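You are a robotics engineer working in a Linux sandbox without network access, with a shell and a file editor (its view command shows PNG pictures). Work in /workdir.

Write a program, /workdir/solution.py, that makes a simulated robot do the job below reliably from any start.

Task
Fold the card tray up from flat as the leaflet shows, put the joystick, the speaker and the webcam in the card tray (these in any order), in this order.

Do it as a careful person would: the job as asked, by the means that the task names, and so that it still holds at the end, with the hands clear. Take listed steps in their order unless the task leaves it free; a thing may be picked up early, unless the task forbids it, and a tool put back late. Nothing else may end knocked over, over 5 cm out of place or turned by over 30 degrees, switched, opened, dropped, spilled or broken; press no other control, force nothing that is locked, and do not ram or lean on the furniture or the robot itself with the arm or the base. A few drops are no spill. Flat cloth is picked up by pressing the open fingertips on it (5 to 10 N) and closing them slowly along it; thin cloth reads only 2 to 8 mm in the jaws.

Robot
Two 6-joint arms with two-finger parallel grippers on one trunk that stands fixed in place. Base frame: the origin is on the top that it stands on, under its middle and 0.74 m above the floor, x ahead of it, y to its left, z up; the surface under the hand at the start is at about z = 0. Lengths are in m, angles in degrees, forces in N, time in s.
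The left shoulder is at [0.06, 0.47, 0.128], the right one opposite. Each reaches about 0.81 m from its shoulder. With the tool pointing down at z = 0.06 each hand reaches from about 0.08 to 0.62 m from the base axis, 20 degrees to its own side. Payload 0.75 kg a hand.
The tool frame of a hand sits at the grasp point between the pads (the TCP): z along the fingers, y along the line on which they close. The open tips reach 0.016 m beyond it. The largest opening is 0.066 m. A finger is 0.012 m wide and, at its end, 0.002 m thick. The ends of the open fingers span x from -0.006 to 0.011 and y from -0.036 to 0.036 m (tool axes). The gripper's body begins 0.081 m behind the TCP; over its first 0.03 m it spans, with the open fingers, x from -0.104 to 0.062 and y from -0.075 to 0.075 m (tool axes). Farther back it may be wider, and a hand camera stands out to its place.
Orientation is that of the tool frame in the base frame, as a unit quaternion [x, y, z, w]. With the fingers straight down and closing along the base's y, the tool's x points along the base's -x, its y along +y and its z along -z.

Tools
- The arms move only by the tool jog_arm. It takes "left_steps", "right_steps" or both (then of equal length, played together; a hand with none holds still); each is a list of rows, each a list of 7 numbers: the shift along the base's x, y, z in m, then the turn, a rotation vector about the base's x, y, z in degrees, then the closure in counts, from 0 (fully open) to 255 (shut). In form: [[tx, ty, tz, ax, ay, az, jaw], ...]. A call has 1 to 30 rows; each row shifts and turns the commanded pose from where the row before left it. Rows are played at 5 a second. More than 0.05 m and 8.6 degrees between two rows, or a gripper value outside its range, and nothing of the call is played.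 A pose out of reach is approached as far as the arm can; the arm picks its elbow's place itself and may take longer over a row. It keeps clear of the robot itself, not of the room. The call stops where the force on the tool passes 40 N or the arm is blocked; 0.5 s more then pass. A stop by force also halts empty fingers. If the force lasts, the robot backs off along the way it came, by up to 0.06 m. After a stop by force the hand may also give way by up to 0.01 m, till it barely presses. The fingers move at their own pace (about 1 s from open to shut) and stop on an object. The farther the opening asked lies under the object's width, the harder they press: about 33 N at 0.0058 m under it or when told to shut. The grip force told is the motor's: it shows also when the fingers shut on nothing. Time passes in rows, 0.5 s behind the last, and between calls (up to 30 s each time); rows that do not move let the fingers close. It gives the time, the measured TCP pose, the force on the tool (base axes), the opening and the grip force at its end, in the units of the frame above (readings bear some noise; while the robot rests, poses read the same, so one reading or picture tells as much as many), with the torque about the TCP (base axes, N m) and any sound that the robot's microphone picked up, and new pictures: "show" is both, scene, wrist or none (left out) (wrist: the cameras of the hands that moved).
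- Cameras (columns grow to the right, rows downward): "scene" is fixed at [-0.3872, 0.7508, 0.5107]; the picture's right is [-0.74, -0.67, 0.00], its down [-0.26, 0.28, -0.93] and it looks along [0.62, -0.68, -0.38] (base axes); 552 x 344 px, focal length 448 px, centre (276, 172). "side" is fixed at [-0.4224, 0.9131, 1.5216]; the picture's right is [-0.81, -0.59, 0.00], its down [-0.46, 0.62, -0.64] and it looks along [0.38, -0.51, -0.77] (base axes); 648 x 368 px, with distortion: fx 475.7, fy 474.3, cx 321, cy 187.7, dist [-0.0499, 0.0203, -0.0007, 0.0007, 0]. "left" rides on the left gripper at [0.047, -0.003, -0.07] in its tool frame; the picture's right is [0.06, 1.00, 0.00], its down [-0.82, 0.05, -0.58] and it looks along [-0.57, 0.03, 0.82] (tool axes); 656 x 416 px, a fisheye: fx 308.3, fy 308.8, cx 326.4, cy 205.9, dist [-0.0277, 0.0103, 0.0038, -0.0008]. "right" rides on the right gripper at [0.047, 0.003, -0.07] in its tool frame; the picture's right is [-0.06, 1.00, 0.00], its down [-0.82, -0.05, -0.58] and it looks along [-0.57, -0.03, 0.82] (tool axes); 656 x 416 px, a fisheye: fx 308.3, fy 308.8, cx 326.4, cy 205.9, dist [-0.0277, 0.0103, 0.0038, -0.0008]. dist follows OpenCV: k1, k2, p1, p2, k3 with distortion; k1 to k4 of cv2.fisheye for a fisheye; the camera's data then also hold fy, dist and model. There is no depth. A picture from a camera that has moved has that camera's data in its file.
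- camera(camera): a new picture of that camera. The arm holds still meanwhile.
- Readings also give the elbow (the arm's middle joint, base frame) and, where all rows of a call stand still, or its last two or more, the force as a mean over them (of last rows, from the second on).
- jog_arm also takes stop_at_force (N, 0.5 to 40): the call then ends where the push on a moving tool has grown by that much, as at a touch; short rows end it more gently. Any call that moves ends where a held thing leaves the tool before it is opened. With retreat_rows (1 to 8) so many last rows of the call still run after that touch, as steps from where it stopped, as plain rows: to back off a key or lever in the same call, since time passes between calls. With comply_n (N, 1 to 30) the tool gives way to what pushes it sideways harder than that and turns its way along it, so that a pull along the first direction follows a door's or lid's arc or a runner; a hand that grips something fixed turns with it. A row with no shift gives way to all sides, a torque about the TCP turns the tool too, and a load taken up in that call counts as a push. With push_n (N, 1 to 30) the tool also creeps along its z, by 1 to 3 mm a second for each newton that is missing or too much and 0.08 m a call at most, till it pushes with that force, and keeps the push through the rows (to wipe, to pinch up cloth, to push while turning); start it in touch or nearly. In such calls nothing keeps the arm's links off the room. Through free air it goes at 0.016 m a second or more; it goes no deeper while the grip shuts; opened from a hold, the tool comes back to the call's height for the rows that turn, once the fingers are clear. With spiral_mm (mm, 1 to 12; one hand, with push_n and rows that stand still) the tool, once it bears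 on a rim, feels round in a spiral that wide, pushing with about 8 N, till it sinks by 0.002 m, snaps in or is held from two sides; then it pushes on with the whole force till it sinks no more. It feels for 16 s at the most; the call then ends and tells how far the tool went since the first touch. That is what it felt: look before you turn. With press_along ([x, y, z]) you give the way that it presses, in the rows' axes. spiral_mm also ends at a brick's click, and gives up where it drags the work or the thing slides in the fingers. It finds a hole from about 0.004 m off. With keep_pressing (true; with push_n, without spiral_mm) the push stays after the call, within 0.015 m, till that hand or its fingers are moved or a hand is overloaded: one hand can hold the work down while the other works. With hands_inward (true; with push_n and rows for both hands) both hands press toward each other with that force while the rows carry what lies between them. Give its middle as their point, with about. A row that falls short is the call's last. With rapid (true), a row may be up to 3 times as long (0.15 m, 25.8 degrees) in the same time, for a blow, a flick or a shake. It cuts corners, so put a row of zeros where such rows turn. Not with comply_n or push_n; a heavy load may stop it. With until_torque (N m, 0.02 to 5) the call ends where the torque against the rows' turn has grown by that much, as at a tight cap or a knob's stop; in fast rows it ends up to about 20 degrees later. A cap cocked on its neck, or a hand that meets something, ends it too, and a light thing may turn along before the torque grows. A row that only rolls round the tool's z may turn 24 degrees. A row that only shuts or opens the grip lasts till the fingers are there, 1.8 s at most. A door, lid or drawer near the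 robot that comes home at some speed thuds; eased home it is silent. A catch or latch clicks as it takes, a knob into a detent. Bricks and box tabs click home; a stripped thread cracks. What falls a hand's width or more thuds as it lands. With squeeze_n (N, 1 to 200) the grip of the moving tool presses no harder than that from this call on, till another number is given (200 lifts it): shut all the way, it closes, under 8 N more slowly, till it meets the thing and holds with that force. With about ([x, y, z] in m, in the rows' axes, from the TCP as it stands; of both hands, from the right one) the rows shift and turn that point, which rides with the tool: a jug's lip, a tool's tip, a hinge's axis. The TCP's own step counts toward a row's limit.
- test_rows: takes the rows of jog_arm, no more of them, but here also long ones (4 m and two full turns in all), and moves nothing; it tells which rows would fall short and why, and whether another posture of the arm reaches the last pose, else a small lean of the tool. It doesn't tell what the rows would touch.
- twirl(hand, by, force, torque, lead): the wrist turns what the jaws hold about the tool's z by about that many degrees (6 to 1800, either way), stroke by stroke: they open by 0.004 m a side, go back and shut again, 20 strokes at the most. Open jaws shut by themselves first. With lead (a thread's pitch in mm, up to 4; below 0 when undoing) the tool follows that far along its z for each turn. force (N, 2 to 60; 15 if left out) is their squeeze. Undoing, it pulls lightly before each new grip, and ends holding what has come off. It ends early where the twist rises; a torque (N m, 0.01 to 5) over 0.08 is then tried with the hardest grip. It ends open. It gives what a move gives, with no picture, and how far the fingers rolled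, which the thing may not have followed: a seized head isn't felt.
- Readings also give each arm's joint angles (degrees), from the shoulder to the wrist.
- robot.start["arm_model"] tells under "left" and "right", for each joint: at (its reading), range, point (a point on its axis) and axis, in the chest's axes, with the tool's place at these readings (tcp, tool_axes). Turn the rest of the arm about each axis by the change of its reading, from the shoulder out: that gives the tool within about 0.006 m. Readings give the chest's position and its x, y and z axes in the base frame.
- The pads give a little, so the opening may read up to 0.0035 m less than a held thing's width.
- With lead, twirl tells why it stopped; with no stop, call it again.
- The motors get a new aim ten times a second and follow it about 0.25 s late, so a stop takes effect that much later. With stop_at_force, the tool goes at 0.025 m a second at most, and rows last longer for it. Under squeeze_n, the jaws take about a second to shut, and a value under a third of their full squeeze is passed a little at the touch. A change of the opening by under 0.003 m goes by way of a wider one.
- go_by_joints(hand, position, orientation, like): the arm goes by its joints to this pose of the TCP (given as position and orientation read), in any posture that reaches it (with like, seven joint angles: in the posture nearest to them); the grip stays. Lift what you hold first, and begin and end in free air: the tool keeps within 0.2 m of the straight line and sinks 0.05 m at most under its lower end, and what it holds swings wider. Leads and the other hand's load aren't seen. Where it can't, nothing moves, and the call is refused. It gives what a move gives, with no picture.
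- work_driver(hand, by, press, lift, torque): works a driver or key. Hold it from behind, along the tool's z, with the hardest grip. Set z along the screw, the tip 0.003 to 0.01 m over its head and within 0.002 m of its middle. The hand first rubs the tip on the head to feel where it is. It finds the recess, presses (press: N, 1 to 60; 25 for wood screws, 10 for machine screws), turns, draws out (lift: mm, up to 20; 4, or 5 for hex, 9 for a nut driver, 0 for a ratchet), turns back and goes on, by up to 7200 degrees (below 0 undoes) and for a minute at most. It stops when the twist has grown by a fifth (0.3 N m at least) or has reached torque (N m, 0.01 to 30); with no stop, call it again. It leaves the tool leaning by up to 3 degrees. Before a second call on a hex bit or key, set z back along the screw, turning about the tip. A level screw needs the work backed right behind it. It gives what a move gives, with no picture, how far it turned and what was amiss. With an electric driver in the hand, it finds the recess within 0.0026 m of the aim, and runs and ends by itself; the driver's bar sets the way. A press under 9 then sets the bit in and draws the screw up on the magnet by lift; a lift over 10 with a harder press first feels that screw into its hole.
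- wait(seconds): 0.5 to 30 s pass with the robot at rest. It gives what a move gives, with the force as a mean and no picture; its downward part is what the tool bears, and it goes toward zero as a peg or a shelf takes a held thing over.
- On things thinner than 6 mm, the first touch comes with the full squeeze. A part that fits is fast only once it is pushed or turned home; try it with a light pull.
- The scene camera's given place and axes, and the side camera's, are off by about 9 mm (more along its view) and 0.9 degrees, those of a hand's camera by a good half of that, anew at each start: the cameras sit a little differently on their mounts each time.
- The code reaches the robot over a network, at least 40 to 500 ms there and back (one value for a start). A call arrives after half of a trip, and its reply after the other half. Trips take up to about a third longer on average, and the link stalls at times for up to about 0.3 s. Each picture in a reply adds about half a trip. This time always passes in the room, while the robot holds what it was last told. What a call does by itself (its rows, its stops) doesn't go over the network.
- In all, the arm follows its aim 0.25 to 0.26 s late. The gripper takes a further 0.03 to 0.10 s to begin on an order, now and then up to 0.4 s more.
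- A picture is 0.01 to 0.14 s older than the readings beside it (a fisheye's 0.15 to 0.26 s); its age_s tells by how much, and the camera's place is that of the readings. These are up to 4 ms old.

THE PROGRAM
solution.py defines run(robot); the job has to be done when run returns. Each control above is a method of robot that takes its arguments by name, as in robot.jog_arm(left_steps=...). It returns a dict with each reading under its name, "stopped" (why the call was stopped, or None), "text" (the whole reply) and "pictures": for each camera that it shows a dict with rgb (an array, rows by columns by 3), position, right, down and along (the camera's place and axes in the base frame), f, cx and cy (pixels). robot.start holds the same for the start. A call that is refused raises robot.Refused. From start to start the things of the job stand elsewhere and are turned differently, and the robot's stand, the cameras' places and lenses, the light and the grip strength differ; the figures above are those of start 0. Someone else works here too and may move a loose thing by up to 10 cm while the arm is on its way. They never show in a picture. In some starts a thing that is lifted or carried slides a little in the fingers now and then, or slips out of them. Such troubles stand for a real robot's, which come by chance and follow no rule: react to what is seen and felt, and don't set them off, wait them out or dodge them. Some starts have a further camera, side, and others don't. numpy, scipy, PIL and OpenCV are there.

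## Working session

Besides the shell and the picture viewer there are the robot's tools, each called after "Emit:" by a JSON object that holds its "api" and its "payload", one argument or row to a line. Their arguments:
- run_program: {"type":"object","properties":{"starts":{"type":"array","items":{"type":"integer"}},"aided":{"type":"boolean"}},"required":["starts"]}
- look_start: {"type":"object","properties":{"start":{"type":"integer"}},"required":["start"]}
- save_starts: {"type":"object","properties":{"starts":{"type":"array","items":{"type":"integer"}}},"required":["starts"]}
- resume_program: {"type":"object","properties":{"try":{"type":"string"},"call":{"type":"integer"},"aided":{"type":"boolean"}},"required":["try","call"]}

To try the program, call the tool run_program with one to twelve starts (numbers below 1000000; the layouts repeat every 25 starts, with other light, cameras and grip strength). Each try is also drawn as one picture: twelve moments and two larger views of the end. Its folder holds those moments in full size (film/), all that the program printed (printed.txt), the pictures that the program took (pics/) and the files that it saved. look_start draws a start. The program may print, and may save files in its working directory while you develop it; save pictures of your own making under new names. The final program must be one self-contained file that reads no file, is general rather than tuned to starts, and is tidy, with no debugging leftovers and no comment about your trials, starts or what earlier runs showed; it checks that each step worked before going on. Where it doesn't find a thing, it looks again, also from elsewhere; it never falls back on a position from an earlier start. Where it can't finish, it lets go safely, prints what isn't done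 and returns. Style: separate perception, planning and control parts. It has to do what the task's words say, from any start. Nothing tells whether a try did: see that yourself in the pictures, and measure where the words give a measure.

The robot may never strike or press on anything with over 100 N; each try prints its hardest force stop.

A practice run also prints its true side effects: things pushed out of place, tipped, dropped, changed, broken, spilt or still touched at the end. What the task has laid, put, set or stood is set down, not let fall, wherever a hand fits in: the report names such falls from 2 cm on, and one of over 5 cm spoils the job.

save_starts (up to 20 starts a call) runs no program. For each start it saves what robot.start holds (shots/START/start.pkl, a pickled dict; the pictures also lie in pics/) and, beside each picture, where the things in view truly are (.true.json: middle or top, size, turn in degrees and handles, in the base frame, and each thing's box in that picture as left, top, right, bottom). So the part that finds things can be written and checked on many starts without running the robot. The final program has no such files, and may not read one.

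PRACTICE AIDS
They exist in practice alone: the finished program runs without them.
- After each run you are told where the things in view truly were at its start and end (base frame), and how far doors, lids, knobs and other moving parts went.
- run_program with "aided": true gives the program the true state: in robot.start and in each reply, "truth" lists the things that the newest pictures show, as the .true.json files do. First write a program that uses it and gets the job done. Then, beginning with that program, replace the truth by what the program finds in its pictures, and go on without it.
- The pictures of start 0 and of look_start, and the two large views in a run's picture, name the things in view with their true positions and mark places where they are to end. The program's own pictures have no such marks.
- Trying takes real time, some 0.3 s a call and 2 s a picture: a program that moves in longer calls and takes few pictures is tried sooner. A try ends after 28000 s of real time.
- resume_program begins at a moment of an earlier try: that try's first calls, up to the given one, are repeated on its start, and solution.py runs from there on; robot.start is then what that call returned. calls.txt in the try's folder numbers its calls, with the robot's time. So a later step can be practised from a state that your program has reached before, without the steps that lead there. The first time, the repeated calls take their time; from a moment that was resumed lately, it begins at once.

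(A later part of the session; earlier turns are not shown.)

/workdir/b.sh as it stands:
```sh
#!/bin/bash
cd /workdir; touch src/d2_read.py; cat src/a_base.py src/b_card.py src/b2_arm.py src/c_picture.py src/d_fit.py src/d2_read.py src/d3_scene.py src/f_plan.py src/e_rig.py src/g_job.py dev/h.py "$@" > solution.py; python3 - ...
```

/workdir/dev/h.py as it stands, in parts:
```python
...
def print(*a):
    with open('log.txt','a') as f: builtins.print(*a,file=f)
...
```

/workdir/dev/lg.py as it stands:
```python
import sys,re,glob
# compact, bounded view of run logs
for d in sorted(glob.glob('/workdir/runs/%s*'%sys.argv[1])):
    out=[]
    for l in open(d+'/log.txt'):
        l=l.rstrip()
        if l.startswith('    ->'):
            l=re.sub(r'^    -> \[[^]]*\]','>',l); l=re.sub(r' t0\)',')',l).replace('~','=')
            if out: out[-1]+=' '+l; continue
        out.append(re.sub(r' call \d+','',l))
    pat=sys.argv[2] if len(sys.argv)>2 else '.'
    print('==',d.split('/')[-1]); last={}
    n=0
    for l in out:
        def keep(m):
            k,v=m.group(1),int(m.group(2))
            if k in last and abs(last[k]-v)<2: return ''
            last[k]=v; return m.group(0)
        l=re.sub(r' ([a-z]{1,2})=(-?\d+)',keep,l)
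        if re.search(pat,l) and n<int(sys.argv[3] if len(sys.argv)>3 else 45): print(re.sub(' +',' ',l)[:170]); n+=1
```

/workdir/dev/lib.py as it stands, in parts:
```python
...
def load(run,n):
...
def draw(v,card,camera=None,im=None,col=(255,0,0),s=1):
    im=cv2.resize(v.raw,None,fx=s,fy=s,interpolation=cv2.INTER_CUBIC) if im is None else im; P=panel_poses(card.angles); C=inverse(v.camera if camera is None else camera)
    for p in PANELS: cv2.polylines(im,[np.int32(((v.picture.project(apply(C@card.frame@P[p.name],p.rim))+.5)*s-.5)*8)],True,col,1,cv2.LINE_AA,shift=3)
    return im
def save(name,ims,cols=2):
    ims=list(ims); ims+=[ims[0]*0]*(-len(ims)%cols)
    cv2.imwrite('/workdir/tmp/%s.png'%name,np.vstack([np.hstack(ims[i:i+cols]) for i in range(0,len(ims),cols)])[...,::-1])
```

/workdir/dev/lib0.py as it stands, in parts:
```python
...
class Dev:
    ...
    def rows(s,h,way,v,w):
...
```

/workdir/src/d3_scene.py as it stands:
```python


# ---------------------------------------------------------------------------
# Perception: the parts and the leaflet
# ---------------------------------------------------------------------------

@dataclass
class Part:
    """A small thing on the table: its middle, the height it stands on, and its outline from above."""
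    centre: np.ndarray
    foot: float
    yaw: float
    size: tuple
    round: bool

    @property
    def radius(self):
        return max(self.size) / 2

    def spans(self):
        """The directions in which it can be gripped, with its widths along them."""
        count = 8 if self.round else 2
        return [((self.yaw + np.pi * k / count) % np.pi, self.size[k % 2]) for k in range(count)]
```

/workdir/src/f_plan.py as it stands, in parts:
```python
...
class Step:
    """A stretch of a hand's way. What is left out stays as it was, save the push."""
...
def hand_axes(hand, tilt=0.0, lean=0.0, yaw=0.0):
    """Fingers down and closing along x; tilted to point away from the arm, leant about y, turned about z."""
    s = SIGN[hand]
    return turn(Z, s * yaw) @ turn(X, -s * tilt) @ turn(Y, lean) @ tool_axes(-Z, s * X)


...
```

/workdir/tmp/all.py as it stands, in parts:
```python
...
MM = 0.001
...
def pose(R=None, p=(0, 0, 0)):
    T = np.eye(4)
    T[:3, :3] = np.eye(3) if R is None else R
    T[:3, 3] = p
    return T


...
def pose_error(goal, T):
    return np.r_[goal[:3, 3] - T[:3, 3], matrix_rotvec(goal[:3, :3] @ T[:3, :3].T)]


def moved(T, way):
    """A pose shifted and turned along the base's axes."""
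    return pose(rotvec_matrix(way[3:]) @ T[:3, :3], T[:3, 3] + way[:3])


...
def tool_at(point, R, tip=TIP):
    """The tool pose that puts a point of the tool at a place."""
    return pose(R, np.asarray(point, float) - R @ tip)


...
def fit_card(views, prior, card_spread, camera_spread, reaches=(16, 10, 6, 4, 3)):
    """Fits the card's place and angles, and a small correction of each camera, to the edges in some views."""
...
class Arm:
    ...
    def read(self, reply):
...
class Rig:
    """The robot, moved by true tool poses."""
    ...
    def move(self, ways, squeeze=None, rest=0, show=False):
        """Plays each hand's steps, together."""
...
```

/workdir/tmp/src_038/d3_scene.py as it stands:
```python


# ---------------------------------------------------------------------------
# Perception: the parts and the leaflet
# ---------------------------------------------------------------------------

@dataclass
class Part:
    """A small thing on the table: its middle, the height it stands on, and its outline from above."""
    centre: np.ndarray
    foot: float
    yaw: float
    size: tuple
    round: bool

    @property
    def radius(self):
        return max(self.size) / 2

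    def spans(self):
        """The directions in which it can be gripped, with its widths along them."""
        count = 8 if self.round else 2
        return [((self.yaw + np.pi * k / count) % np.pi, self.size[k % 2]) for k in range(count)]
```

Emit:
{"api": "run_program", "payload": {
  "starts": [1,17,15,12],
  "aided": true
}}

```text
start 1: the program ran to its end; ended at 581 s after 163 calls; force stops 0; side effects: none; picture: runs/039_start1/film.png
truly, at the start (base frame, m): card tray middle [0.155, 0.028, 0.001], turned -76.0 degrees; joystick middle [0.313, -0.294, 0.02], turned 64.0 degrees; card tray inside top [0.159, 0.029, 0.002], turned -76.0 degrees; speaker middle [0.255, -0.266, 0.014], turned 64.0 degrees; webcam middle [0.194, -0.236, 0.018], turned 64.0 degrees; purple plug middle [0.536, 0.501, 0.007], turned 90.0 degrees; purple plug middle [0.536, 0.559, 0.007], turned 90.0 degrees; yellow plug middle [0.538, 0.617, 0.007], turned 90.0 degrees; kit parts tray middle [0.259, -0.268, 0.006], turned 64.0 degrees; yellow plug middle [0.538, 0.675, 0.007], turned 90.0 degrees; purple lead middle [0.648, 0.53, 0.003]; white plug middle [0.536, 0.733, 0.007], turned 90.0 degrees; yellow lead middle [0.648, 0.646, 0.003]; wiring chart middle [0.286, 0.82, 0.133], turned 90.0 degrees; folding leaflet middle [0.41, 0.097, 0.133], turned -93.0 degrees; card tray left back ear middle [0.211, 0.168, 0.001], turned to 0.0 degrees (shut 90.0, open 0.0)
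truly, at the end (base frame, m): card tray middle [0.24, 0.081, 0.001], turned -98.0 degrees; joystick middle [0.313, -0.294, 0.02], turned 64.0 degrees; card tray inside top [0.244, 0.08, 0.002], turned -98.0 degrees; speaker middle [0.255, -0.266, 0.014], turned 64.0 degrees; webcam middle [0.194, -0.236, 0.018], turned 64.0 degrees; card tray left front ear middle [0.187, 0.212, 0.023], turned to -8.2 degrees (shut 90.0, open 0.0); card tray left inner wall middle [0.265, 0.249, 0.008], turned to 16.0 degrees (shut 90.0, open 0.0); card tray left wall top middle [0.261, 0.225, 0.001], turned to -0.7 degrees (shut 90.0, open 0.0); card tray left outer wall middle [0.257, 0.199, 0.001], turned to 0.4 degrees (shut 90.0, open 0.0); card tray left back ear middle [0.324, 0.192, 0.023], turned to 1.3 degrees (shut 90.0, open 0.0); card tray right back ear middle [0.289, -0.05, 0.023], turned to -0.5 degrees (shut 90.0, open 0.0); card tray right inner wall middle [0.215, -0.086, 0.009], turned to 19.3 degrees (shut 90.0, open 0.0); card tray right wall top middle [0.218, -0.063, 0.001], turned to 0.8 degrees (shut 90.0, open 0.0); card tray right front ear middle [0.149, -0.029, 0.023], turned to -12.1 degrees (shut 90.0, open 0.0); card tray right outer wall middle [0.222, -0.037, 0.001], turned to 0.3 degrees (shut 90.0, open 0.0); card tray front wall middle [0.173, 0.091, 0.025], turned to 85.8 degrees (shut 90.0, open 0.0)
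truly, parts that move: card tray left back ear turns from 90 (shut) to 0 (open) degrees: 0 at the start, -13.3 to 1.3 on the way, 1.3 at the end; card tray left inner wall turns from 90 (shut) to 0 (open) degrees: 0 at the start, 0 to 43.7 on the way, 16 at the end; card tray left wall top turns from 90 (shut) to 0 (open) degrees: 0 at the start, -1.2 to 5 on the way, -0.7 at the end; card tray left outer wall turns from 90 (shut) to 0 (open) degrees: 0 at the start, -0.2 to 0.6 on the way, 0.4 at the end; card tray right inner wall turns from 90 (shut) to 0 (open) degrees: 0 at the start, 0 to 44.6 on the way, 19.3 at the end; card tray right wall top turns from 90 (shut) to 0 (open) degrees: 0 at the start, -0.1 to 3.7 on the way, 0.8 at the end; card tray right front ear turns from 90 (shut) to 0 (open) degrees: 0 at the start, -27.7 to 0.2 on the way, -12.1 at the end; card tray right outer wall turns from 90 (shut) to 0 (open) degrees: 0 at the start, -0.2 to 0.9 on the way, 0.3 at the end

start 17: the program ran to its end; ended at 766 s after 269 calls; force stops 0; side effects: kit webcam was dropped, not set down; webcam was let fall 6 cm into its place; picture: runs/039_start17/film.png
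truly, at the start (base frame, m): card tray middle [0.129, 0.107, 0.001], turned -88.0 degrees; joystick middle [0.289, -0.291, 0.02], turned 76.0 degrees; card tray inside top [0.133, 0.107, 0.002], turned -88.0 degrees; speaker middle [0.227, -0.275, 0.014], turned 76.0 degrees; webcam middle [0.161, -0.259, 0.018], turned 76.0 degrees; folding leaflet middle [0.395, 0.137, 0.133], turned -83.0 degrees; card tray right back ear middle [0.221, -0.012, 0.001], turned to 0.0 degrees (shut 90.0, open 0.0); card tray back wall middle [0.218, 0.11, 0.001], turned to 0.0 degrees (shut 90.0, open 0.0); card tray right outer wall middle [0.133, -0.012, 0.001], turned to 0.0 degrees (shut 90.0, open 0.0); card tray right wall top middle [0.134, -0.038, 0.001], turned to 0.0 degrees (shut 90.0, open 0.0); card tray right inner wall middle [0.135, -0.063, 0.001], turned to 0.0 degrees (shut 90.0, open 0.0); card tray left back ear middle [0.213, 0.233, 0.001], turned to 0.0 degrees (shut 90.0, open 0.0); card tray right front ear middle [0.045, -0.018, 0.001], turned to 0.0 degrees (shut 90.0, open 0.0); kit parts tray middle [0.23, -0.276, 0.006], turned 76.0 degrees; card tray front wall middle [0.039, 0.104, 0.001], turned to 0.0 degrees (shut 90.0, open 0.0); card tray left outer wall middle [0.125, 0.227, 0.001], turned to 0.0 degrees (shut 90.0, open 0.0)
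truly, at the end (base frame, m): card tray middle [0.168, 0.015, 0.001], turned -91.0 degrees; joystick middle [0.143, 0.011, 0.018], turned 89.0 degrees; card tray inside top [0.172, 0.015, 0.002], turned -91.0 degrees; speaker middle [0.168, -0.035, 0.012], turned 44.0 degrees; webcam middle [0.168, 0.053, 0.016], turned 87.0 degrees; card tray left wall top middle [0.17, 0.109, 0.048], turned to 89.8 degrees (shut 90.0, open 0.0); card tray right wall top middle [0.165, -0.079, 0.048], turned to 92.2 degrees (shut 90.0, open 0.0); card tray right outer wall middle [0.165, -0.081, 0.025], turned to 89.4 degrees (shut 90.0, open 0.0); card tray left outer wall middle [0.17, 0.111, 0.025], turned to 89.4 degrees (shut 90.0, open 0.0); card tray left inner wall middle [0.17, 0.106, 0.025], turned to 89.4 degrees (shut 90.0, open 0.0); card tray right inner wall middle [0.165, -0.076, 0.025], turned to 86.9 degrees (shut 90.0, open 0.0); card tray right front ear middle [0.127, -0.078, 0.024], turned to 89.6 degrees (shut 90.0, open 0.0); card tray left front ear middle [0.132, 0.109, 0.024], turned to 89.6 degrees (shut 90.0, open 0.0); card tray right back ear middle [0.203, -0.08, 0.024], turned to 89.6 degrees (shut 90.0, open 0.0); card tray left back ear middle [0.207, 0.107, 0.024], turned to 89.6 degrees (shut 90.0, open 0.0); kit parts tray middle [0.231, -0.276, 0.006], turned 76.0 degrees
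truly, parts that move: card tray right back ear turns from 90 (shut) to 0 (open) degrees: 0 at the start, -13.3 to 147.3 on the way, 89.6 at the end; card tray back wall turns from 90 (shut) to 0 (open) degrees: 0 at the start, 0 to 144 on the way, 88.6 at the end; card tray right outer wall turns from 90 (shut) to 0 (open) degrees: 0 at the start, -0.2 to 90 on the way, 89.4 at the end; card tray right wall top turns from 90 (shut) to 0 (open) degrees: 0 at the start, 0 to 100.4 on the way, 92.2 at the end; card tray right inner wall turns from 90 (shut) to 0 (open) degrees: 0 at the start, 0 to 110.4 on the way, 86.9 at the end; card tray left back ear turns from 90 (shut) to 0 (open) degrees: 0 at the start, -13.3 to 144.7 on the way, 89.6 at the end; card tray right front ear turns from 90 (shut) to 0 (open) degrees: 0 at the start, -27.7 to 147.8 on the way, 89.6 at the end; card tray front wall turns from 90 (shut) to 0 (open) degrees: 0 at the start, 0 to 149.6 on the way, 87.7 at the end

start 15: the program ran to its end; ended at 669 s after 245 calls; force stops 0; side effects: speaker was let fall 4 cm into its place; picture: runs/039_start15/film.png
truly, at the start (base frame, m): card tray middle [0.137, -0.043, 0.001], turned -93.0 degrees; joystick middle [0.287, -0.361, 0.02], turned 87.0 degrees; card tray inside top [0.141, -0.043, 0.002], turned -93.0 degrees; speaker middle [0.223, -0.357, 0.014], turned 87.0 degrees; webcam middle [0.155, -0.353, 0.018], turned 87.0 degrees; purple plug middle [0.536, 0.459, 0.007], turned 90.0 degrees; yellow plug middle [0.538, 0.517, 0.007], turned 90.0 degrees; purple plug middle [0.536, 0.401, 0.007], turned 90.0 degrees; kit parts tray middle [0.227, -0.357, 0.006], turned 87.0 degrees; yellow plug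 middle [0.538, 0.575, 0.007], turned 90.0 degrees; wiring chart middle [0.286, 0.72, 0.133], turned 90.0 degrees; white plug middle [0.536, 0.633, 0.007], turned 90.0 degrees; purple lead middle [0.648, 0.43, 0.003]; white plug middle [0.536, 0.691, 0.007], turned 90.0 degrees; yellow lead middle [0.648, 0.546, 0.003]; folding leaflet middle [0.414, -0.068, 0.133], turned -89.0 degrees
truly, at the end (base frame, m): card tray middle [0.214, 0.008, 0.001], turned -92.0 degrees; joystick middle [0.287, -0.361, 0.02], turned 87.0 degrees; card tray inside top [0.218, 0.008, 0.002], turned -92.0 degrees; speaker middle [0.216, 0.018, 0.012], turned 49.0 degrees; webcam middle [0.183, -0.367, 0.018], turned 83.0 degrees; card tray right wall top middle [0.211, -0.085, 0.048], turned to 89.8 degrees (shut 90.0, open 0.0); card tray left wall top middle [0.218, 0.102, 0.048], turned to 90.2 degrees (shut 90.0, open 0.0); card tray right outer wall middle [0.21, -0.088, 0.025], turned to 89.4 degrees (shut 90.0, open 0.0); card tray left outer wall middle [0.218, 0.104, 0.025], turned to 89.4 degrees (shut 90.0, open 0.0); card tray right inner wall middle [0.211, -0.082, 0.025], turned to 89.3 degrees (shut 90.0, open 0.0); card tray left inner wall middle [0.218, 0.099, 0.025], turned to 88.9 degrees (shut 90.0, open 0.0); card tray right front ear middle [0.173, -0.084, 0.024], turned to 89.6 degrees (shut 90.0, open 0.0); card tray left back ear middle [0.256, 0.1, 0.024], turned to 89.6 degrees (shut 90.0, open 0.0); card tray right back ear middle [0.248, -0.087, 0.024], turned to 89.6 degrees (shut 90.0, open 0.0); card tray left front ear middle [0.18, 0.103, 0.024], turned to 89.6 degrees (shut 90.0, open 0.0); card tray back wall middle [0.281, 0.006, 0.025], turned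 to 88.2 degrees (shut 90.0, open 0.0)
truly, parts that move: card tray right inner wall turns from 90 (shut) to 0 (open) degrees: 0 at the start, 0 to 106.8 on the way, 89.3 at the end; card tray right wall top turns from 90 (shut) to 0 (open) degrees: 0 at the start, 0 to 91.4 on the way, 89.8 at the end; card tray right outer wall turns from 90 (shut) to 0 (open) degrees: 0 at the start, -0.2 to 90.5 on the way, 89.4 at the end; card tray right back ear turns from 90 (shut) to 0 (open) degrees: 0 at the start, -21.5 to 145.6 on the way, 89.6 at the end; card tray left inner wall turns from 90 (shut) to 0 (open) degrees: 0 at the start, 0 to 106.6 on the way, 88.9 at the end; card tray right front ear turns from 90 (shut) to 0 (open) degrees: 0 at the start, -43.8 to 147.6 on the way, 89.6 at the end; card tray left wall top turns from 90 (shut) to 0 (open) degrees: 0 at the start, 0 to 100.8 on the way, 90.2 at the end; card tray left outer wall turns from 90 (shut) to 0 (open) degrees: 0 at the start, -0.2 to 90.5 on the way, 89.4 at the end

start 12: the program ran to its end; ended at 658 s after 223 calls; force stops 0; side effects: webcam was let fall 5 cm into its place; picture: runs/039_start12/film.png
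truly, at the start (base frame, m): card tray middle [0.182, 0.06, 0.001], turned -87.0 degrees; joystick middle [0.115, -0.256, 0.02], turned -65.0 degrees; card tray inside top [0.186, 0.06, 0.002], turned -87.0 degrees; speaker middle [0.173, -0.229, 0.014], turned -65.0 degrees; webcam middle [0.234, -0.2, 0.018], turned -65.0 degrees; purple plug middle [0.536, 0.501, 0.007], turned 90.0 degrees; purple plug middle [0.536, 0.559, 0.007], turned 90.0 degrees; purple lead middle [0.648, 0.53, 0.003]; kit parts tray middle [0.169, -0.231, 0.006], turned -65.0 degrees; white plug middle [0.536, 0.733, 0.007], turned 90.0 degrees; folding leaflet middle [0.422, 0.121, 0.133], turned -92.0 degrees; yellow lead middle [0.648, 0.646, 0.003]; wiring chart middle [0.286, 0.82, 0.133], turned 90.0 degrees; card tray left back ear middle [0.263, 0.187, 0.001], turned to 0.0 degrees (shut 90.0, open 0.0); card tray left inner wall middle [0.172, 0.23, 0.001], turned to 0.0 degrees (shut 90.0, open 0.0); white plug middle [0.536, 0.791, 0.007], turned 90.0 degrees
truly, at the end (base frame, m): card tray middle [0.168, 0.021, 0.001], turned -90.0 degrees; joystick middle [0.196, 0.011, 0.026], turned -89.0 degrees; card tray inside top [0.172, 0.021, 0.002], turned -90.0 degrees; speaker middle [0.168, -0.028, 0.012], turned -45.0 degrees; webcam middle [0.173, 0.056, 0.016], turned -4.0 degrees; card tray left wall top middle [0.169, 0.115, 0.048], turned to 92.8 degrees (shut 90.0, open 0.0); card tray right wall top middle [0.168, -0.073, 0.048], turned to 88.8 degrees (shut 90.0, open 0.0); card tray left outer wall middle [0.169, 0.117, 0.025], turned to 89.4 degrees (shut 90.0, open 0.0); card tray right outer wall middle [0.168, -0.075, 0.025], turned to 89.4 degrees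 (shut 90.0, open 0.0); card tray left inner wall middle [0.169, 0.112, 0.025], turned to 86.4 degrees (shut 90.0, open 0.0); card tray right inner wall middle [0.168, -0.07, 0.025], turned to 90.3 degrees (shut 90.0, open 0.0); card tray left front ear middle [0.131, 0.115, 0.024], turned to 89.6 degrees (shut 90.0, open 0.0); card tray left back ear middle [0.206, 0.115, 0.024], turned to 89.6 degrees (shut 90.0, open 0.0); card tray right back ear middle [0.206, -0.073, 0.024], turned to 89.6 degrees (shut 90.0, open 0.0); card tray right front ear middle [0.13, -0.072, 0.024], turned to 89.6 degrees (shut 90.0, open 0.0); kit parts tray middle [0.17, -0.232, 0.006], turned -65.0 degrees
truly, parts that move: card tray left back ear turns from 90 (shut) to 0 (open) degrees: 0 at the start, -22.8 to 143.5 on the way, 89.6 at the end; card tray left inner wall turns from 90 (shut) to 0 (open) degrees: 0 at the start, 0 to 106.5 on the way, 86.4 at the end; card tray left wall top turns from 90 (shut) to 0 (open) degrees: 0 at the start, 0 to 94 on the way, 92.8 at the end; card tray left outer wall turns from 90 (shut) to 0 (open) degrees: 0 at the start, -0.2 to 90.5 on the way, 89.4 at the end; card tray left front ear turns from 90 (shut) to 0 (open) degrees: 0 at the start, -47.4 to 141.5 on the way, 89.6 at the end; card tray right inner wall turns from 90 (shut) to 0 (open) degrees: 0 at the start, -0.1 to 105.9 on the way, 90.3 at the end; card tray right wall top turns from 90 (shut) to 0 (open) degrees: 0 at the start, 0 to 100.8 on the way, 88.8 at the end; card tray right outer wall turns from 90 (shut) to 0 (open) degrees: 0 at the start, -0.5 to 90.5 on the way, 89.4 at the end
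```

```bash
cd /workdir; python3 dev/lg.py 039 '^(?! +\d)' 60 | cut -c1-150 | grep -v "^ >> heard"; grep " P " runs/039_start17/moves.txt | sed 's/  */ /g' | cut -c1-170 | tail -42
```

```text
== 039_start1
> (155 28 1 y14)
44 slide [160. 70. 0.] v17 > (156 65 1 y9)
56 slide [160. 70. 0.] v19 > (157 72 1 y8)
66 slide [160. 70. 0.] v21 > (158 70 1 y8)
77 raise_wall back 0 v23 > (158 70 1 y6) b=16
112 fold_wall back 0 v27 > (157 71 1 y6) b=85
144 slide [225. 70. -2.] v30 > (219 70 1 y-2)
160 raise_wall front 0 v32 > (220 69 1 y-1) f=18
195 fold_wall front 0 v36 > (220 68 1 y-2) f=89 lf=-13 rf=-13
226 raise_flap right 0 v39 > (221 69 1 y-2) ri=20
254 raise_flap left 0 v42 > (222 69 1 y-2) li=19
280 slide [220. 70. 0.] v45 > (215 69 1 y0)
296 fold_ears left 0 v47
 >> stopped in row 25 (left hand): the held thing left the tool; the commanded pose is now the > (252 101 1 y-5) f=87 lf=-7 li=16
341 slide [220. 100. 0.] v50 > (216 101 1 y1)
359 fold_ears left 1 v52 > (250 127 1 y-5)
402 slide [225. 120. 0.] v55 > (218 118 1 y1)
419 fold_ears left 2 v57 > (241 86 1 y-10)
462 slide [220. 80. 0.] v60 > (215 78 1 y1)
479 fold_ears left 3 v62 > (239 72 1 y-9)
522 slide [220. 70. 0.] v65 > (214 70 1 y1)
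537 fold_ears left 4 v67 > (240 81 1 y-8)
FAILED could not fold the ears (left)
== 039_start12
> (182 60 1 y3)
41 raise_wall back 0 v17 > (179 61 1 y0) b=12
72 fold_wall back 0 v21 > (178 61 1 y0) b=87 lb=-9 rb=-9
101 slide [225. 60. -2.] v24 > (223 60 1 y-1)
117 raise_wall front 0 v26 > (223 60 1 y-1) f=18
148 fold_wall front 0 v30 > (224 60 1 y-1) f=91 lf=-23 rf=-23
177 slide [225. 80. 0.] v33 > (220 77 1 y1)
192 raise_flap right 0 v35 > (222 80 1 y1) ri=16
217 raise_flap left 0 v38 > (222 82 1 y1) li=18
243 fold_ears left 0 v41 > (221 81 1 y1) f=85 b=80 lf=83 lb=84
284 slide [210. 120. 0.] v44 > (209 118 1 y0) b=87
299 fold_ears right 0 v46 > (208 119 1 y1) b=80 rf=86 rb=85
340 stand_flap right 0 v49 > (208 119 1 y1) ro=44 ri=18
366 crease_flap right 0 v52 > (205 125 1 y1) ro=38 rt=38 ri=13
396 tuck_flap right 0 v55
452 stand_flap left 0 v59
478 crease_flap left 0 v62 > (205 118 1 y1) lo=36 lt=46 li=13
508 tuck_flap left 0 v65
folded 550.1 {'right', 'left'}
550 slide [170. 20. 0.] v69
571 move_part 3 0 v73
packing: right hand out of reach, approached as far as the arm can: row 16 (row 16: the arm would meet the other arm; short by 0.02 m and 5.0 degrees)
604 move_part 2 1 v78 > jo(116 -257 20 y-65) sp(165 -28 12 y-46) we(169 55 16 y-5)
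631 move_part 1 2 v81 > jo(196 11 26 y-89 t24) sp(168 -28 12 y-45) we(173 56 16 y-4) > (168 21 1 y0)
packed 657.2
== 039_start15
> (137 -43 1 y-3)
39 slide [150. 70. 0.] v17 > (155 65 1 y-3)
51 raise_wall back 0 v19 > (156 64 1 y-5) b=13
78 fold_wall back 0 v23 > (155 65 1 y-5) b=86 lb=-8 rb=-8
106 slide [225. 20. 0.] v26 > (229 19 1 y-2)
121 raise_wall front 0 v28 > (230 18 1 y-2) f=18
150 fold_wall front 0 v32 > (230 18 1 y-2) f=90 lf=-20 rf=-20
178 raise_flap right 0 v35 > (230 18 1 y-2) ri=20
200 raise_flap left 0 v38 > (231 19 1 y-2) li=19
224 slide [210. 60. 0.] v41 > (215 57 1 y-2)
237 fold_ears left 0 v43 > (215 57 1 y-2) f=86 b=80 lf=85 lb=85
276 slide [210. 120. 0.] v46 > (216 114 1 y-2) b=87
291 fold_ears right 0 v48 > (216 115 1 y-2) f=84 b=80 rf=86 rb=85
330 stand_flap right 0 v51 > (215 116 1 y-2) ro=42 ri=22
356 crease_flap right 0 v54 > (218 120 1 y-3) ro=33 rt=46 ri=13
381 tuck_flap right 0 v57
436 stand_flap left 0 v61
461 crease_flap left 0 v64 > (220 110 1 y-6) lo=36 lt=44 li=15
487 tuck_flap left 0 v67
folded 525.5 {'left', 'right'}
526 slide [210. 10. 0.] v71
546 move_part 3 0 v75
packing: right hand out of reach, approached as far as the arm can: row 21 (row 21: the arm would meet the other arm; short by 0.016 m and 2.0 degrees
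579 move_part 2 1 v80
packing: right hand out of reach, approached as far as the arm can: row 5 (row 5: the arm would meet the robot's body; short by 0.013 m and 0.0 degree
597 move_part 2 1 v85
packing: right hand out of reach, approached as far as the arm can: row 5 (row 5: the arm would meet the robot's body; short by 0.014 m and 0.0 degree
616 move_part 2 1 v90
packing: right hand out of reach, approached as far as the arm can: row 5 (row 5: the arm would meet the robot's body; short by 0.013 m and 0.0 degree
635 move_part 2 1 v95
packing: right hand out of reach, approached as far as the arm can: row 5 (row 5: the arm would meet the robot's body; short by 0.014 m and 0.0 degree
654 move_part 2 1 v100
packing: right hand out of reach, approached as far as the arm can: row 5 (row 5: the arm would meet the robot's body; short by 0.014 m and 0.0 degree
line 1664, in run line 1737, in run line 1573, in pack <run_path>.Failure: not all of the parts are in the tray [] (214 8 1 y-2 t0) f~88
== 039_start17
> (129 107 1 y2)
40 raise_wall back 0 v17 > (127 109 1 y2)
57 slide [135. 120. 0.] v21 > (139 116 1 y2)
67 raise_wall back 1 v23 > (135 116 1 y1) b=16
97 fold_wall back 0 v27 > (135 116 1 y1) b=20
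126 fold_wall back 1 v30 > (134 116 1 y1) b=85
155 slide [185. 150. -4.] v33 > (188 148 1 y-4)
170 raise_wall front 0 v35 > (188 148 1 y-3)
190 raise_wall front 1 v39 > (187 148 1 y-3)
209 raise_wall front 2 v43 > (190 147 1 y-3) f=19
240 fold_wall front 0 v47 > (190 146 1 y-3) f=88 lf=-13 rf=-13
268 slide [120. 130. 0.] v50 > (127 127 1 y0)
283 raise_flap right 0 v52 > (127 130 1 y0) ri=19
308 raise_flap left 0 v55 > (128 129 1 y0) li=17
334 slide [185. 110. 2.] v58 > (190 103 1 y3) rf=-11
349 fold_ears left 0 v60 > (190 103 1 y3) f=83 b=79 lf=84 lb=84
388 fold_ears right 0 v63 > (189 104 1 y3) b=77 rf=86 rb=86
428 slide [160. 140. 0.] v66 > (165 135 1 y1) b=85
443 stand_flap right 0 v68 > (165 136 1 y1) ro=41
469 crease_flap right 0 v71 > (172 136 1 y-1) rt=38 ri=15
496 tuck_flap right 0 v74
552 slide [195. 110. 0.] v78 > (199 104 1 y0) b=89
567 stand_flap left 0 v80
593 crease_flap left 0 v83 > (198 103 1 y0) lo=40 lt=40 li=14
622 tuck_flap left 0 v86
folded 661.4 {'left', 'right'}
661 slide [170. 20. 0.] v90
682 move_part 3 0 v94
packing: right hand out of reach, approached as far as the arm can: row 18 (row 18: the arm would meet the other arm; short by 0.016 m and 1.0 degrees
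714 move_part 2 1 v99 > jo(289 -290 20 y76) sp(171 -35 12 y44) we(170 53 16 y87)
741 move_part 1 2 v102 > jo(143 11 18 y89) sp(168 -35 12 y44) we(168 53 16 y87) > (168 15 1 y-1)
packed 765.5
9 30 P 2 v10 [ 179. -178. 236.] e [-1. 1. -1.] F [-3. -8. -5.] w66.0 g0 jo(289 -291 20 y76 t0) sp(227 -275 14 y76 t0) we(161 -259 18 y76 t0)
10 32 P 2 v11 [ 200. -297. 240.] e [-0. 1. 4.] F [2. 6. 3.] w66.0 g0 jo(289 -291 20 y76 t0) sp(227 -275 14 y76 t0) we(161 -259 18 y76 t0)
11 34 P 2 v12 [ 80. -229. 237.] e [ 0. -1. 0.] F [ 0. -6. -5.] w66.0 g0 jo(289 -291 20 y76 t0) sp(227 -275 14 y76 t0) we(161 -259 18 y76 t0)
12 37 P 2 v13 [ 301. -232. 236.] e [ 1. -3. -1.] F [-6. -7. -4.] w66.0 g0 jo(289 -291 20 y76 t0) sp(227 -275 14 y76 t0) we(161 -259 18 y76 t0)
229 680 P 2 v91 [ 174. -153. 151.] e [ 4. -3. 2.] F [ 1. 2. -1.] w65.9 g0 jo(289 -291 20 y76 t0) sp(227 -275 14 y76 t0) we(161 -259 18 y76 t0)
230 682 P 2 v92 [ 183. -183. 240.] e [ 3. -5. 3.] F [-3. -8. -4.] w65.9 g0 jo(289 -291 20 y76 t0) sp(227 -275 14 y76 t0) we(161 -259 18 y76 t0)
231 685 P 2 v93 [ 170. -246. 109.] e [ 5. -1. 4.] F [3. 6. 1.] w65.9 g0 jo(289 -291 20 y76 t0) sp(227 -275 14 y76 t0) we(161 -259 18 y76 t0)
232 687 P 2 v94 [ 164. -260. 47.] e [ 3. -1. 1.] F [-1. 1. 4.] w58.3 g0 jo(289 -291 20 y76 t0) sp(227 -275 14 y76 t0) we(161 -259 18 y76 t0)
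234 690 P 1 v94 [ 160. -259. 8.] e [-1. -0. 1.] F [-0. 2. 4.] w58.3 g0 jo(289 -291 20 y76 t0) sp(227 -275 14 y76 t0) we(161 -259 18 y76 t0)
235 693 P 1 v94 [ 159. -260. 6.] e [-1. -1. -0.] F [ 1. -0. 2.] w35.0 g18 jo(289 -291 20 y76 t0) sp(227 -275 14 y76 t0) we(164 -260 18 y76 t0)
245 712 P 2 v96 [ 171. -148. 148.] e [ 2. 1. -1.] F [-2. -7. -2.] w65.9 g0 jo(289 -291 20 y76 t0) sp(227 -275 14 y76 t0) we(172 54 16 y88 t0)
246 714 P 2 v97 [ 179. -178. 236.] e [-1. 0. -1.] F [-3. -8. -4.] w65.9 g0 jo(289 -291 20 y76 t0) sp(227 -275 14 y76 t0) we(172 54 16 y88 t0)
247 716 P 2 v98 [ 218. -261. 105.] e [-1. 1. 0.] F [2. 7. 1.] w65.9 g0 jo(289 -291 20 y76 t0) sp(227 -275 14 y76 t0) we(172 54 16 y88 t0)
248 719 P 2 v99 [ 226. -274. 47.] e [-1. 1. 1.] F [-0. 2. 4.] w62.1 g0 jo(289 -291 20 y76 t0) sp(227 -275 14 y76 t0) we(172 54 16 y88 t0)
251 723 P 1 v99 [ 226. -273. 5.] e [-2. 2. -2.] F [-1. 2. 4.] w62.1 g0 jo(289 -291 20 y76 t0) sp(227 -275 14 y76 t0) we(172 54 16 y88 t0)
252 726 P 1 v99 [ 224. -275. 4.] e [-3. -0. -2.] F [-3. -0. 3.] w38.6 g19 jo(289 -290 20 y76 t0) sp(224 -277 14 y76 t0) we(172 54 16 y88 t0)
253 730 P 2 v99 [170. -33. 59.] e [ 1. -1. -1.] F [-2. -9. 0.] w38.7 g18 jo(289 -290 20 y76 t0) sp(173 -34 70 y45 t0) we(172 54 16 y88 t0)
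254 732 P 2 v99 [169. -32. 1.] e [ 0. -1. -1.] F [0. 2. 3.] w38.7 g19 jo(289 -290 20 y76 t0) sp(173 -34 13 y45 t1) we(172 54 16 y88 t0)
255 734 P 1 v99 [170. -33. 0.] e [ 1. -2. -2.] F [ 1. -4. 2.] w52.8 g0 jo(289 -290 20 y76 t0) sp(171 -35 12 y44 t0) we(170 53 16 y87 t0)
256 736 P 1 v99 [170. -33. 70.] e [ 1. -2. -0.] F [ 1. -0. -4.] w52.5 g0 jo(289 -290 20 y76 t0) sp(171 -35 12 y44 t0) we(170 53 16 y87 t0)
257 738 P 2 v99 [ 171. -152. 151.] e [ 2. -2. 2.] F [2. 8. 1.] w65.5 g0 jo(289 -290 20 y76 t0) sp(171 -35 12 y44 t0) we(170 53 16 y87 t0)
258 741 P 2 v100 [ 180. -179. 236.] e [ 0. -0. -1.] F [-2. -9. -5.] w65.5 g0 jo(289 -290 20 y76 t0) sp(171 -35 12 y44 t0) we(170 53 16 y87 t0)
259 743 P 2 v101 [ 293. -278. 108.] e [-0. -3. 2.] F [-0. 1. 4.] w65.5 g0 jo(289 -290 20 y76 t0) sp(171 -35 12 y44 t0) we(170 53 16 y87 t0)
260 745 P 2 v102 [ 290. -290. 46.] e [ 1. -0. 0.] F [1. 3. 4.] w53.9 g0 jo(289 -290 20 y76 t0) sp(171 -35 12 y44 t0) we(170 53 16 y87 t0)
261 747 P 1 v102 [ 290. -290. 6.] e [ 1. -0. -0.] F [1. 1. 3.] w53.9 g0 jo(289 -290 20 y76 t0) sp(171 -35 12 y44 t0) we(170 53 16 y87 t0)
262 750 P 1 v102 [ 289. -291. 5.] e [-0. -1. -1.] F [-1. 1. 4.] w31.4 g17 jo(289 -291 20 y76 t0) sp(171 -35 12 y44 t0) we(170 53 16 y87 t0)
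263 755 P 2 v102 [142. 10. 58.] e [-2. -2. -2.] F [ -2. -11. -1.] w31.4 g18 jo(145 9 74 y90 t0) sp(171 -35 12 y44 t0) we(170 53 16 y87 t0)
264 757 P 2 v102 [141. 12. 1.] e [-3. -0. -1.] F [0. 0. 5.] w31.4 g18 jo(145 11 18 y90 t0) sp(171 -35 12 y44 t0) we(170 53 15 y87 t0)
265 759 P 1 v102 [141. 11. 0.] e [-3. -1. -2.] F [-0. 2. 3.] w44.7 g0 jo(143 11 18 y89 t0) sp(168 -35 12 y44 t0) we(168 53 16 y87 t0)
266 761 P 1 v102 [142. 10. 69.] e [-2. -2. -1.] F [ 1. 0. -5.] w44.7 g0 jo(143 11 18 y89 t0) sp(168 -35 12 y44 t0) we(168 53 16 y87 t0)
267 764 P 2 v102 [ 167. -152. 151.] e [ 1. -1. 1.] F [3. 5. 0.] w66.2 g0 jo(143 11 18 y89 t0) sp(168 -35 12 y44 t0) we(168 53 16 y87 t0)
```

```bash
cd /workdir; grep -A12 "^8[0-9] " runs/039_start1/moves.txt | sed 's/  */ /g' | cut -c1-150 | head -0; awk '$2>=294 && $2<=420' runs/039_start1/moves.txt | sed 's/  */ /g' | cut -c1-150; grep -A3 "fold_ears left" runs/039_start1/log.txt | cut -c1-200 | head -12; grep reach runs/039_start15/log.txt | cut -c1-200 | head -3; grep " P " runs/039_start15/moves.txt | sed 's/  */ /g' | cut -c1-170 | sed -n 5,22p
cat > tmp/v.py <<'E'
exec(open('/workdir/dev/lib.py').read())
ims=[]
for n in map(int,sys.argv[2:]):
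    v=load(sys.argv[1],n)
    f=fit_card([v],v.card,np.r_[0.02,0.02,0.1,np.full(12,1e-3)],np.r_[[.001]*3,[.005]*3],(25,16,8,4,3))
    print(n,v.hand,(f.card.place-v.card.place)*[1e3,1e3,57.3],f.matched,f.expected,np.degrees(v.d['offsets']),np.degrees(v.joints))
    im=draw(v,f.card); ims.append(im)
save('v',ims)
E
python3 tmp/v.py 039_start1 47 52 57 62
```

```text
94 299 l 1 e [ 1. -1. 2.] F [ 3. -5. 1.] w29.8 g0 (215 69 1 y0 t0) f=88 b~85 lf=-13 rf=-13 li=19 ri=20
95 303 r 4 e [-0. -1. 1.] F [ 2. 4. 19.] w50.2 g0 (215 69 1 y0 t0) f=88 b=85 lf=-13 rf=-13 li=19 ri=20
96 310 l 21 e [ 4. 16. -7.] F [ 4. -6. -3.] w5.2 g0 (231 60 1 y-9 t0) f=95 b=85 lf=-8 rf=-12 li=15 ri=19
98 318 l 9 e [ 1. -2. 6.] F [-1. -0. -4.] w3.8 g0 (252 101 1 y-5 t0) f=87 b=84 lf=-7 rf=-12 li=16 ri=19
99 325 l 21 e [ 1. -1. 6.] F [-5. 5. 1.] w5.6 g0 (252 101 1 y-5 t0) f=87 b=84 lf=-7 rf=-12 li~16 ri=19
101 334 l 9 e [3. 1. 7.] F [-2. 0. -5.] w5.6 g0 (252 101 1 y-5 t0) f=87 b~84 lf=-7 rf=-12 li=16 ri=19
105 345 l 2 e [ 0. -0. 3.] F [-2. -0. 9.] w43.9 g0 (252 101 1 y-5 t0) f=87 b=84 lf=-7 rf~-12 li=16 ri~19
106 349 l 1 e [-1. 1. -1.] F [-1. 0. 6.] w1.0 g27 (250 102 1 y-5 t0) f=87 b=90 lf=-7 rf~-12 li=16 ri~19
109 356 l 1 e [ 1. 1. -0.] F [-1. 1. -1.] w29.9 g0 (216 101 1 y1 t0) f=87 b=85 lf=-7 rf~-12 li=16 ri~19
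111 362 l 1 e [ 0. -0. 3.] F [ 4. -4. 1.] w29.8 g0 (216 101 1 y1 t0) f=87 b=85 lf=-7 rf=-12 li=16 ri=19
112 366 r 4 e [11. -6. 5.] F [1. 0. 2.] w50.1 g0 (216 101 1 y1 t0) f=87 b=85 lf=-7 rf=-12 li=16 ri=19
113 373 l 21 e [-0. 0. 1.] F [-2. 3. 2.] w3.5 g1 (236 76 1 y-2 t0) f=97 b=85 lf=-8 rf=-12 li=16 ri~19
115 382 l 9 e [ 3. -1. -1.] F [ 0. 0. -6.] w3.8 g0 (250 126 1 y-5 t0) f=89 b=85 lf=-8 rf=-12 li=16 ri=19
116 389 l 21 e [3. 1. 0.] F [-6. 4. 3.] w3.4 g0 (250 126 1 y-5 t0) f=87 b=85 lf=-8 rf=-12 li~16 ri=19
118 398 l 9 e [ 3. -0. 1.] F [-1. 1. -5.] w3.4 g0 (250 127 1 y-5 t0) f=87 b~85 lf=-8 rf=-12 li=16 ri=19
120 406 l 2 e [1. 1. 1.] F [ 1. -2. 4.] w44.0 g0 (250 127 1 y-5 t0) f=87 b=85 lf=-8 rf~-12 li=16 ri~19
121 410 l 1 e [ 1. 2. -2.] F [-0. -2. 2.] w0.8 g25 (250 126 1 y-5 t0) f=87 b=90 lf=-8 rf~-12 li=16 ri~19
124 416 l 1 e [-1. -2. 0.] F [ 0. -2. 1.] w30.3 g0 (218 118 1 y1 t0) f=87 b=85 lf=-8 rf~-12 li=16 ri~19
296 fold_ears left 0 call 93 v47
  >> stopped in row 25 (left hand): the held thing left the tool; the commanded pose is now the
    -> [256.9  99.4  -4.8] (252 101 1 y-5 t0) f=87 b~84 lf=-7 rf=-12 li=16 ri=19
341 slide [220. 100.   0.] call 104 v50
--
359 fold_ears left 1 call 110 v52
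    -> [255.9 124.8  -5.2] (250 127 1 y-5 t0) f=87 b~85 lf=-8 rf=-12 li=16 ri=19
402 slide [225. 120.   0.] call 119 v55
    -> [224.6 117.3   0.5] (218 118 1 y1 t0) f~87 b=85 lf=-8 rf=-12 li=16 ri=19
419 fold_ears left 2 call 125 v57
    -> [247.   84.8  -9.7] (241 86 1 y-10 t0) f~88 b=85 lf=-8 rf=-12 li=16 ri=19
462 slide [220.  80.   0.] call 134 v60
packing: right hand out of reach, approached as far as the arm can: row 21 (row 21: the arm would meet the other arm; short by 0.016 m and 2.0 degrees)
packing: right hand out of reach, approached as far as the arm can: row 5 (row 5: the arm would meet the robot's body; short by 0.013 m and 0.0 degrees)
packing: right hand out of reach, approached as far as the arm can: row 5 (row 5: the arm would meet the robot's body; short by 0.014 m and 0.0 degrees)
176 543 P 2 v72 [ 211. -157. 149.] e [ 2. -0. 0.] F [-2. -7. -3.] w66.1 g0 jo(287 -361 20 y87 t0) sp(223 -357 14 y87 t0) we(155 -353 18 y87 t0)
177 546 P 2 v73 [ 182. -178. 237.] e [ 2. 1. -0.] F [-1. -8. -4.] w66.1 g0 jo(287 -361 20 y87 t0) sp(223 -357 14 y87 t0) we(155 -353 18 y87 t0)
178 548 P 2 v74 [ 216. -347. 106.] e [ 3. -1. 1.] F [2. 5. 2.] w66.1 g0 jo(287 -361 20 y87 t0) sp(223 -357 14 y87 t0) we(155 -353 18 y87 t0)
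179 550 P 2 v75 [ 225. -359. 46.] e [ 2. -1. 0.] F [-1. 2. 3.] w61.8 g0 jo(287 -361 20 y87 t0) sp(223 -357 14 y87 t0) we(155 -353 18 y87 t0)
181 553 P 1 v75 [ 223. -357. 6.] e [ 0. 0. -0.] F [1. 0. 4.] w61.8 g0 jo(287 -361 20 y87 t0) sp(223 -357 14 y87 t0) we(155 -353 18 y87 t0)
182 556 P 1 v75 [ 223. -357. 6.] e [-0. -0. -1.] F [-0. 0. 2.] w38.6 g19 jo(287 -361 20 y87 t0) sp(217 -363 14 y87 t0) we(155 -353 18 y87 t0)
191 576 P 2 v77 [ 208. -156. 150.] e [0. 0. 0.] F [5. 6. 2.] w65.8 g0 jo(287 -361 20 y87 t0) sp(216 18 12 y49 t0) we(155 -353 18 y87 t0)
192 579 P 2 v78 [ 181. -179. 236.] e [ 1. 0. -0.] F [-1. -7. -5.] w65.8 g0 jo(287 -361 20 y87 t0) sp(216 18 12 y49 t0) we(155 -353 18 y87 t0)
193 581 P 2 v79 [ 156. -338. 105.] e [-0. -0. -0.] F [2. 6. 0.] w65.8 g0 jo(287 -361 20 y87 t0) sp(216 18 12 y49 t0) we(155 -353 18 y87 t0)
202 595 P 2 v82 [ 208. -156. 149.] e [-0. 0. -0.] F [ 1. -1. -0.] w65.7 g0 jo(287 -361 20 y87 t0) sp(216 18 12 y49 t0) we(183 -367 18 y83 t0)
203 597 P 2 v83 [ 180. -178. 236.] e [ 0. 1. -0.] F [-1. -8. -5.] w65.7 g0 jo(287 -361 20 y87 t0) sp(216 18 12 y49 t0) we(183 -367 18 y83 t0)
204 600 P 2 v84 [ 184. -353. 105.] e [-1. -1. 0.] F [0. 4. 1.] w65.7 g0 jo(287 -361 20 y87 t0) sp(216 18 12 y49 t0) we(183 -367 18 y83 t0)
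213 614 P 2 v87 [ 209. -156. 150.] e [1. 0. 0.] F [-1. -5. -1.] w65.5 g0 jo(287 -361 20 y87 t0) sp(216 18 12 y49 t0) we(183 -367 18 y83 t0)
214 616 P 2 v88 [ 179. -178. 238.] e [-1. 0. 1.] F [-2. -8. -4.] w65.5 g0 jo(287 -361 20 y87 t0) sp(216 18 12 y49 t0) we(183 -367 18 y83 t0)
215 619 P 2 v89 [ 185. -352. 106.] e [-0. 0. 1.] F [1. 6. 1.] w65.5 g0 jo(287 -361 20 y87 t0) sp(216 18 12 y49 t0) we(183 -367 18 y83 t0)
224 633 P 2 v92 [ 208. -157. 148.] e [ 0. -1. -1.] F [4. 5. 1.] w65.6 g0 jo(287 -361 20 y87 t0) sp(216 18 12 y49 t0) we(183 -367 18 y83 t0)
225 635 P 2 v93 [ 180. -179. 236.] e [-0. -1. -0.] F [-2. -8. -4.] w65.6 g0 jo(287 -361 20 y87 t0) sp(216 18 12 y49 t0) we(183 -367 18 y83 t0)
226 638 P 2 v94 [ 184. -352. 104.] e [-1. -0. -1.] F [3. 6. 1.] w65.6 g0 jo(287 -361 20 y87 t0) sp(216 18 12 y49 t0) we(183 -367 18 y83 t0)
47 left [ 1.4 -1.3  0.6] 100 222 [-0.2  0.7 -1.   0.4 -1.1  0.9] [-61.8 -20.8 145.3 -24.4  34.   44.2]
52 left [ 1.6 -0.3 -0.6] 118 200 [-0.2  0.7 -1.   0.4 -1.1  0.9] [-55.7 -27.5 150.1 -26.6  37.6  51.1]
57 left [ 1.7 -0.4 -0.4] 127 204 [-0.2  0.7 -1.   0.4 -1.1  0.9] [-52.6 -30.  152.5 -27.8  39.   54.9]
62 left [ 2.2 -0.1 -0. ] 125 206 [-0.2  0.7 -1.   0.4 -1.1  0.9] [-60.2 -22.7 147.  -24.4  34.6  45.1]
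```

View /workdir/tmp/v.png

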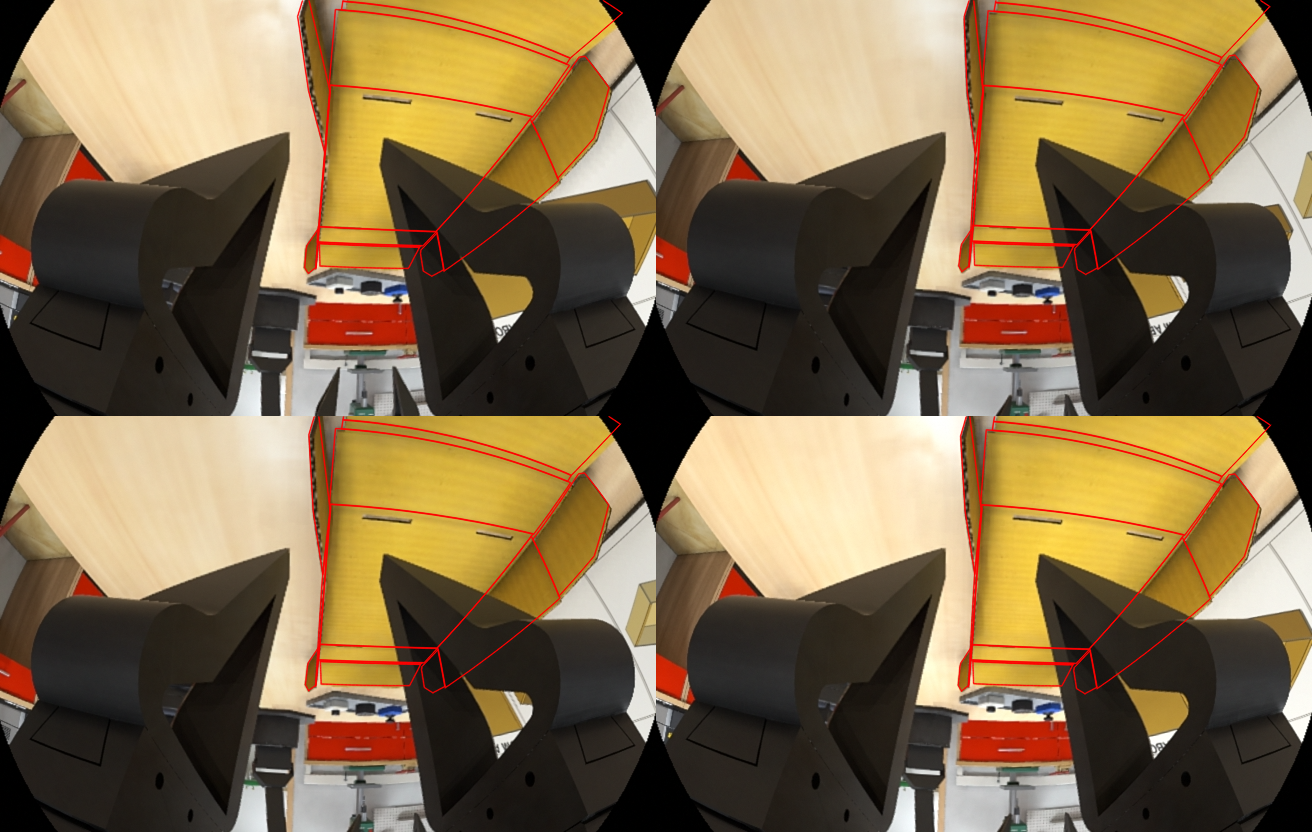

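```bash
cd /workdir; cat > dev/z1.py <<'E'
@guarded
def run(robot):
    rig=Rig(robot); a=rig.arms['right']
    rig.move({'right':[Step(pose(hand_axes('right'),(0.2,-0.27,0.15)))]})
    first=True
    for tilt in (0,-15,15):
      for (x,y) in((155,-353),(183,-367),(92,-316),(38,-308),(172,-361),(223,-357),(32,-176),(140,-400)):
        o='%d (%d %d)'%(tilt,x,y)
        for yaw in (-90,-45,0,45,90,135):
            T=tool_at(np.array([x,y,6])*MM,hand_axes('right',tilt,yaw=-yaw)); rows=[]; c=a.command
            for h in(.1,.05,0):
                g=moved(T,np.r_[0,0,h,0,0,0]); w=pose_error(g,c); c=g; rows.append(np.r_[w[:3],np.degrees(w[3:])].tolist()+[0])
            r=robot.test_rows(right_steps=rows); t=r['text']
            if first or ('short' in t and first is False and yaw==0 and x==155 and tilt==0): print(list(r.keys()),t[:700]); first=False
            m=re.findall(r'short by ([\d.]+)',t)
            o+=' %4d:%s'%(yaw,('%2.0f%s'%(max(map(float,m))*1e3,'b' if 'body' in t else 'p')) if m else ' ok')
        print(o)
E
./b.sh dev/z1.py
```

```text
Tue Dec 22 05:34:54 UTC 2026
```

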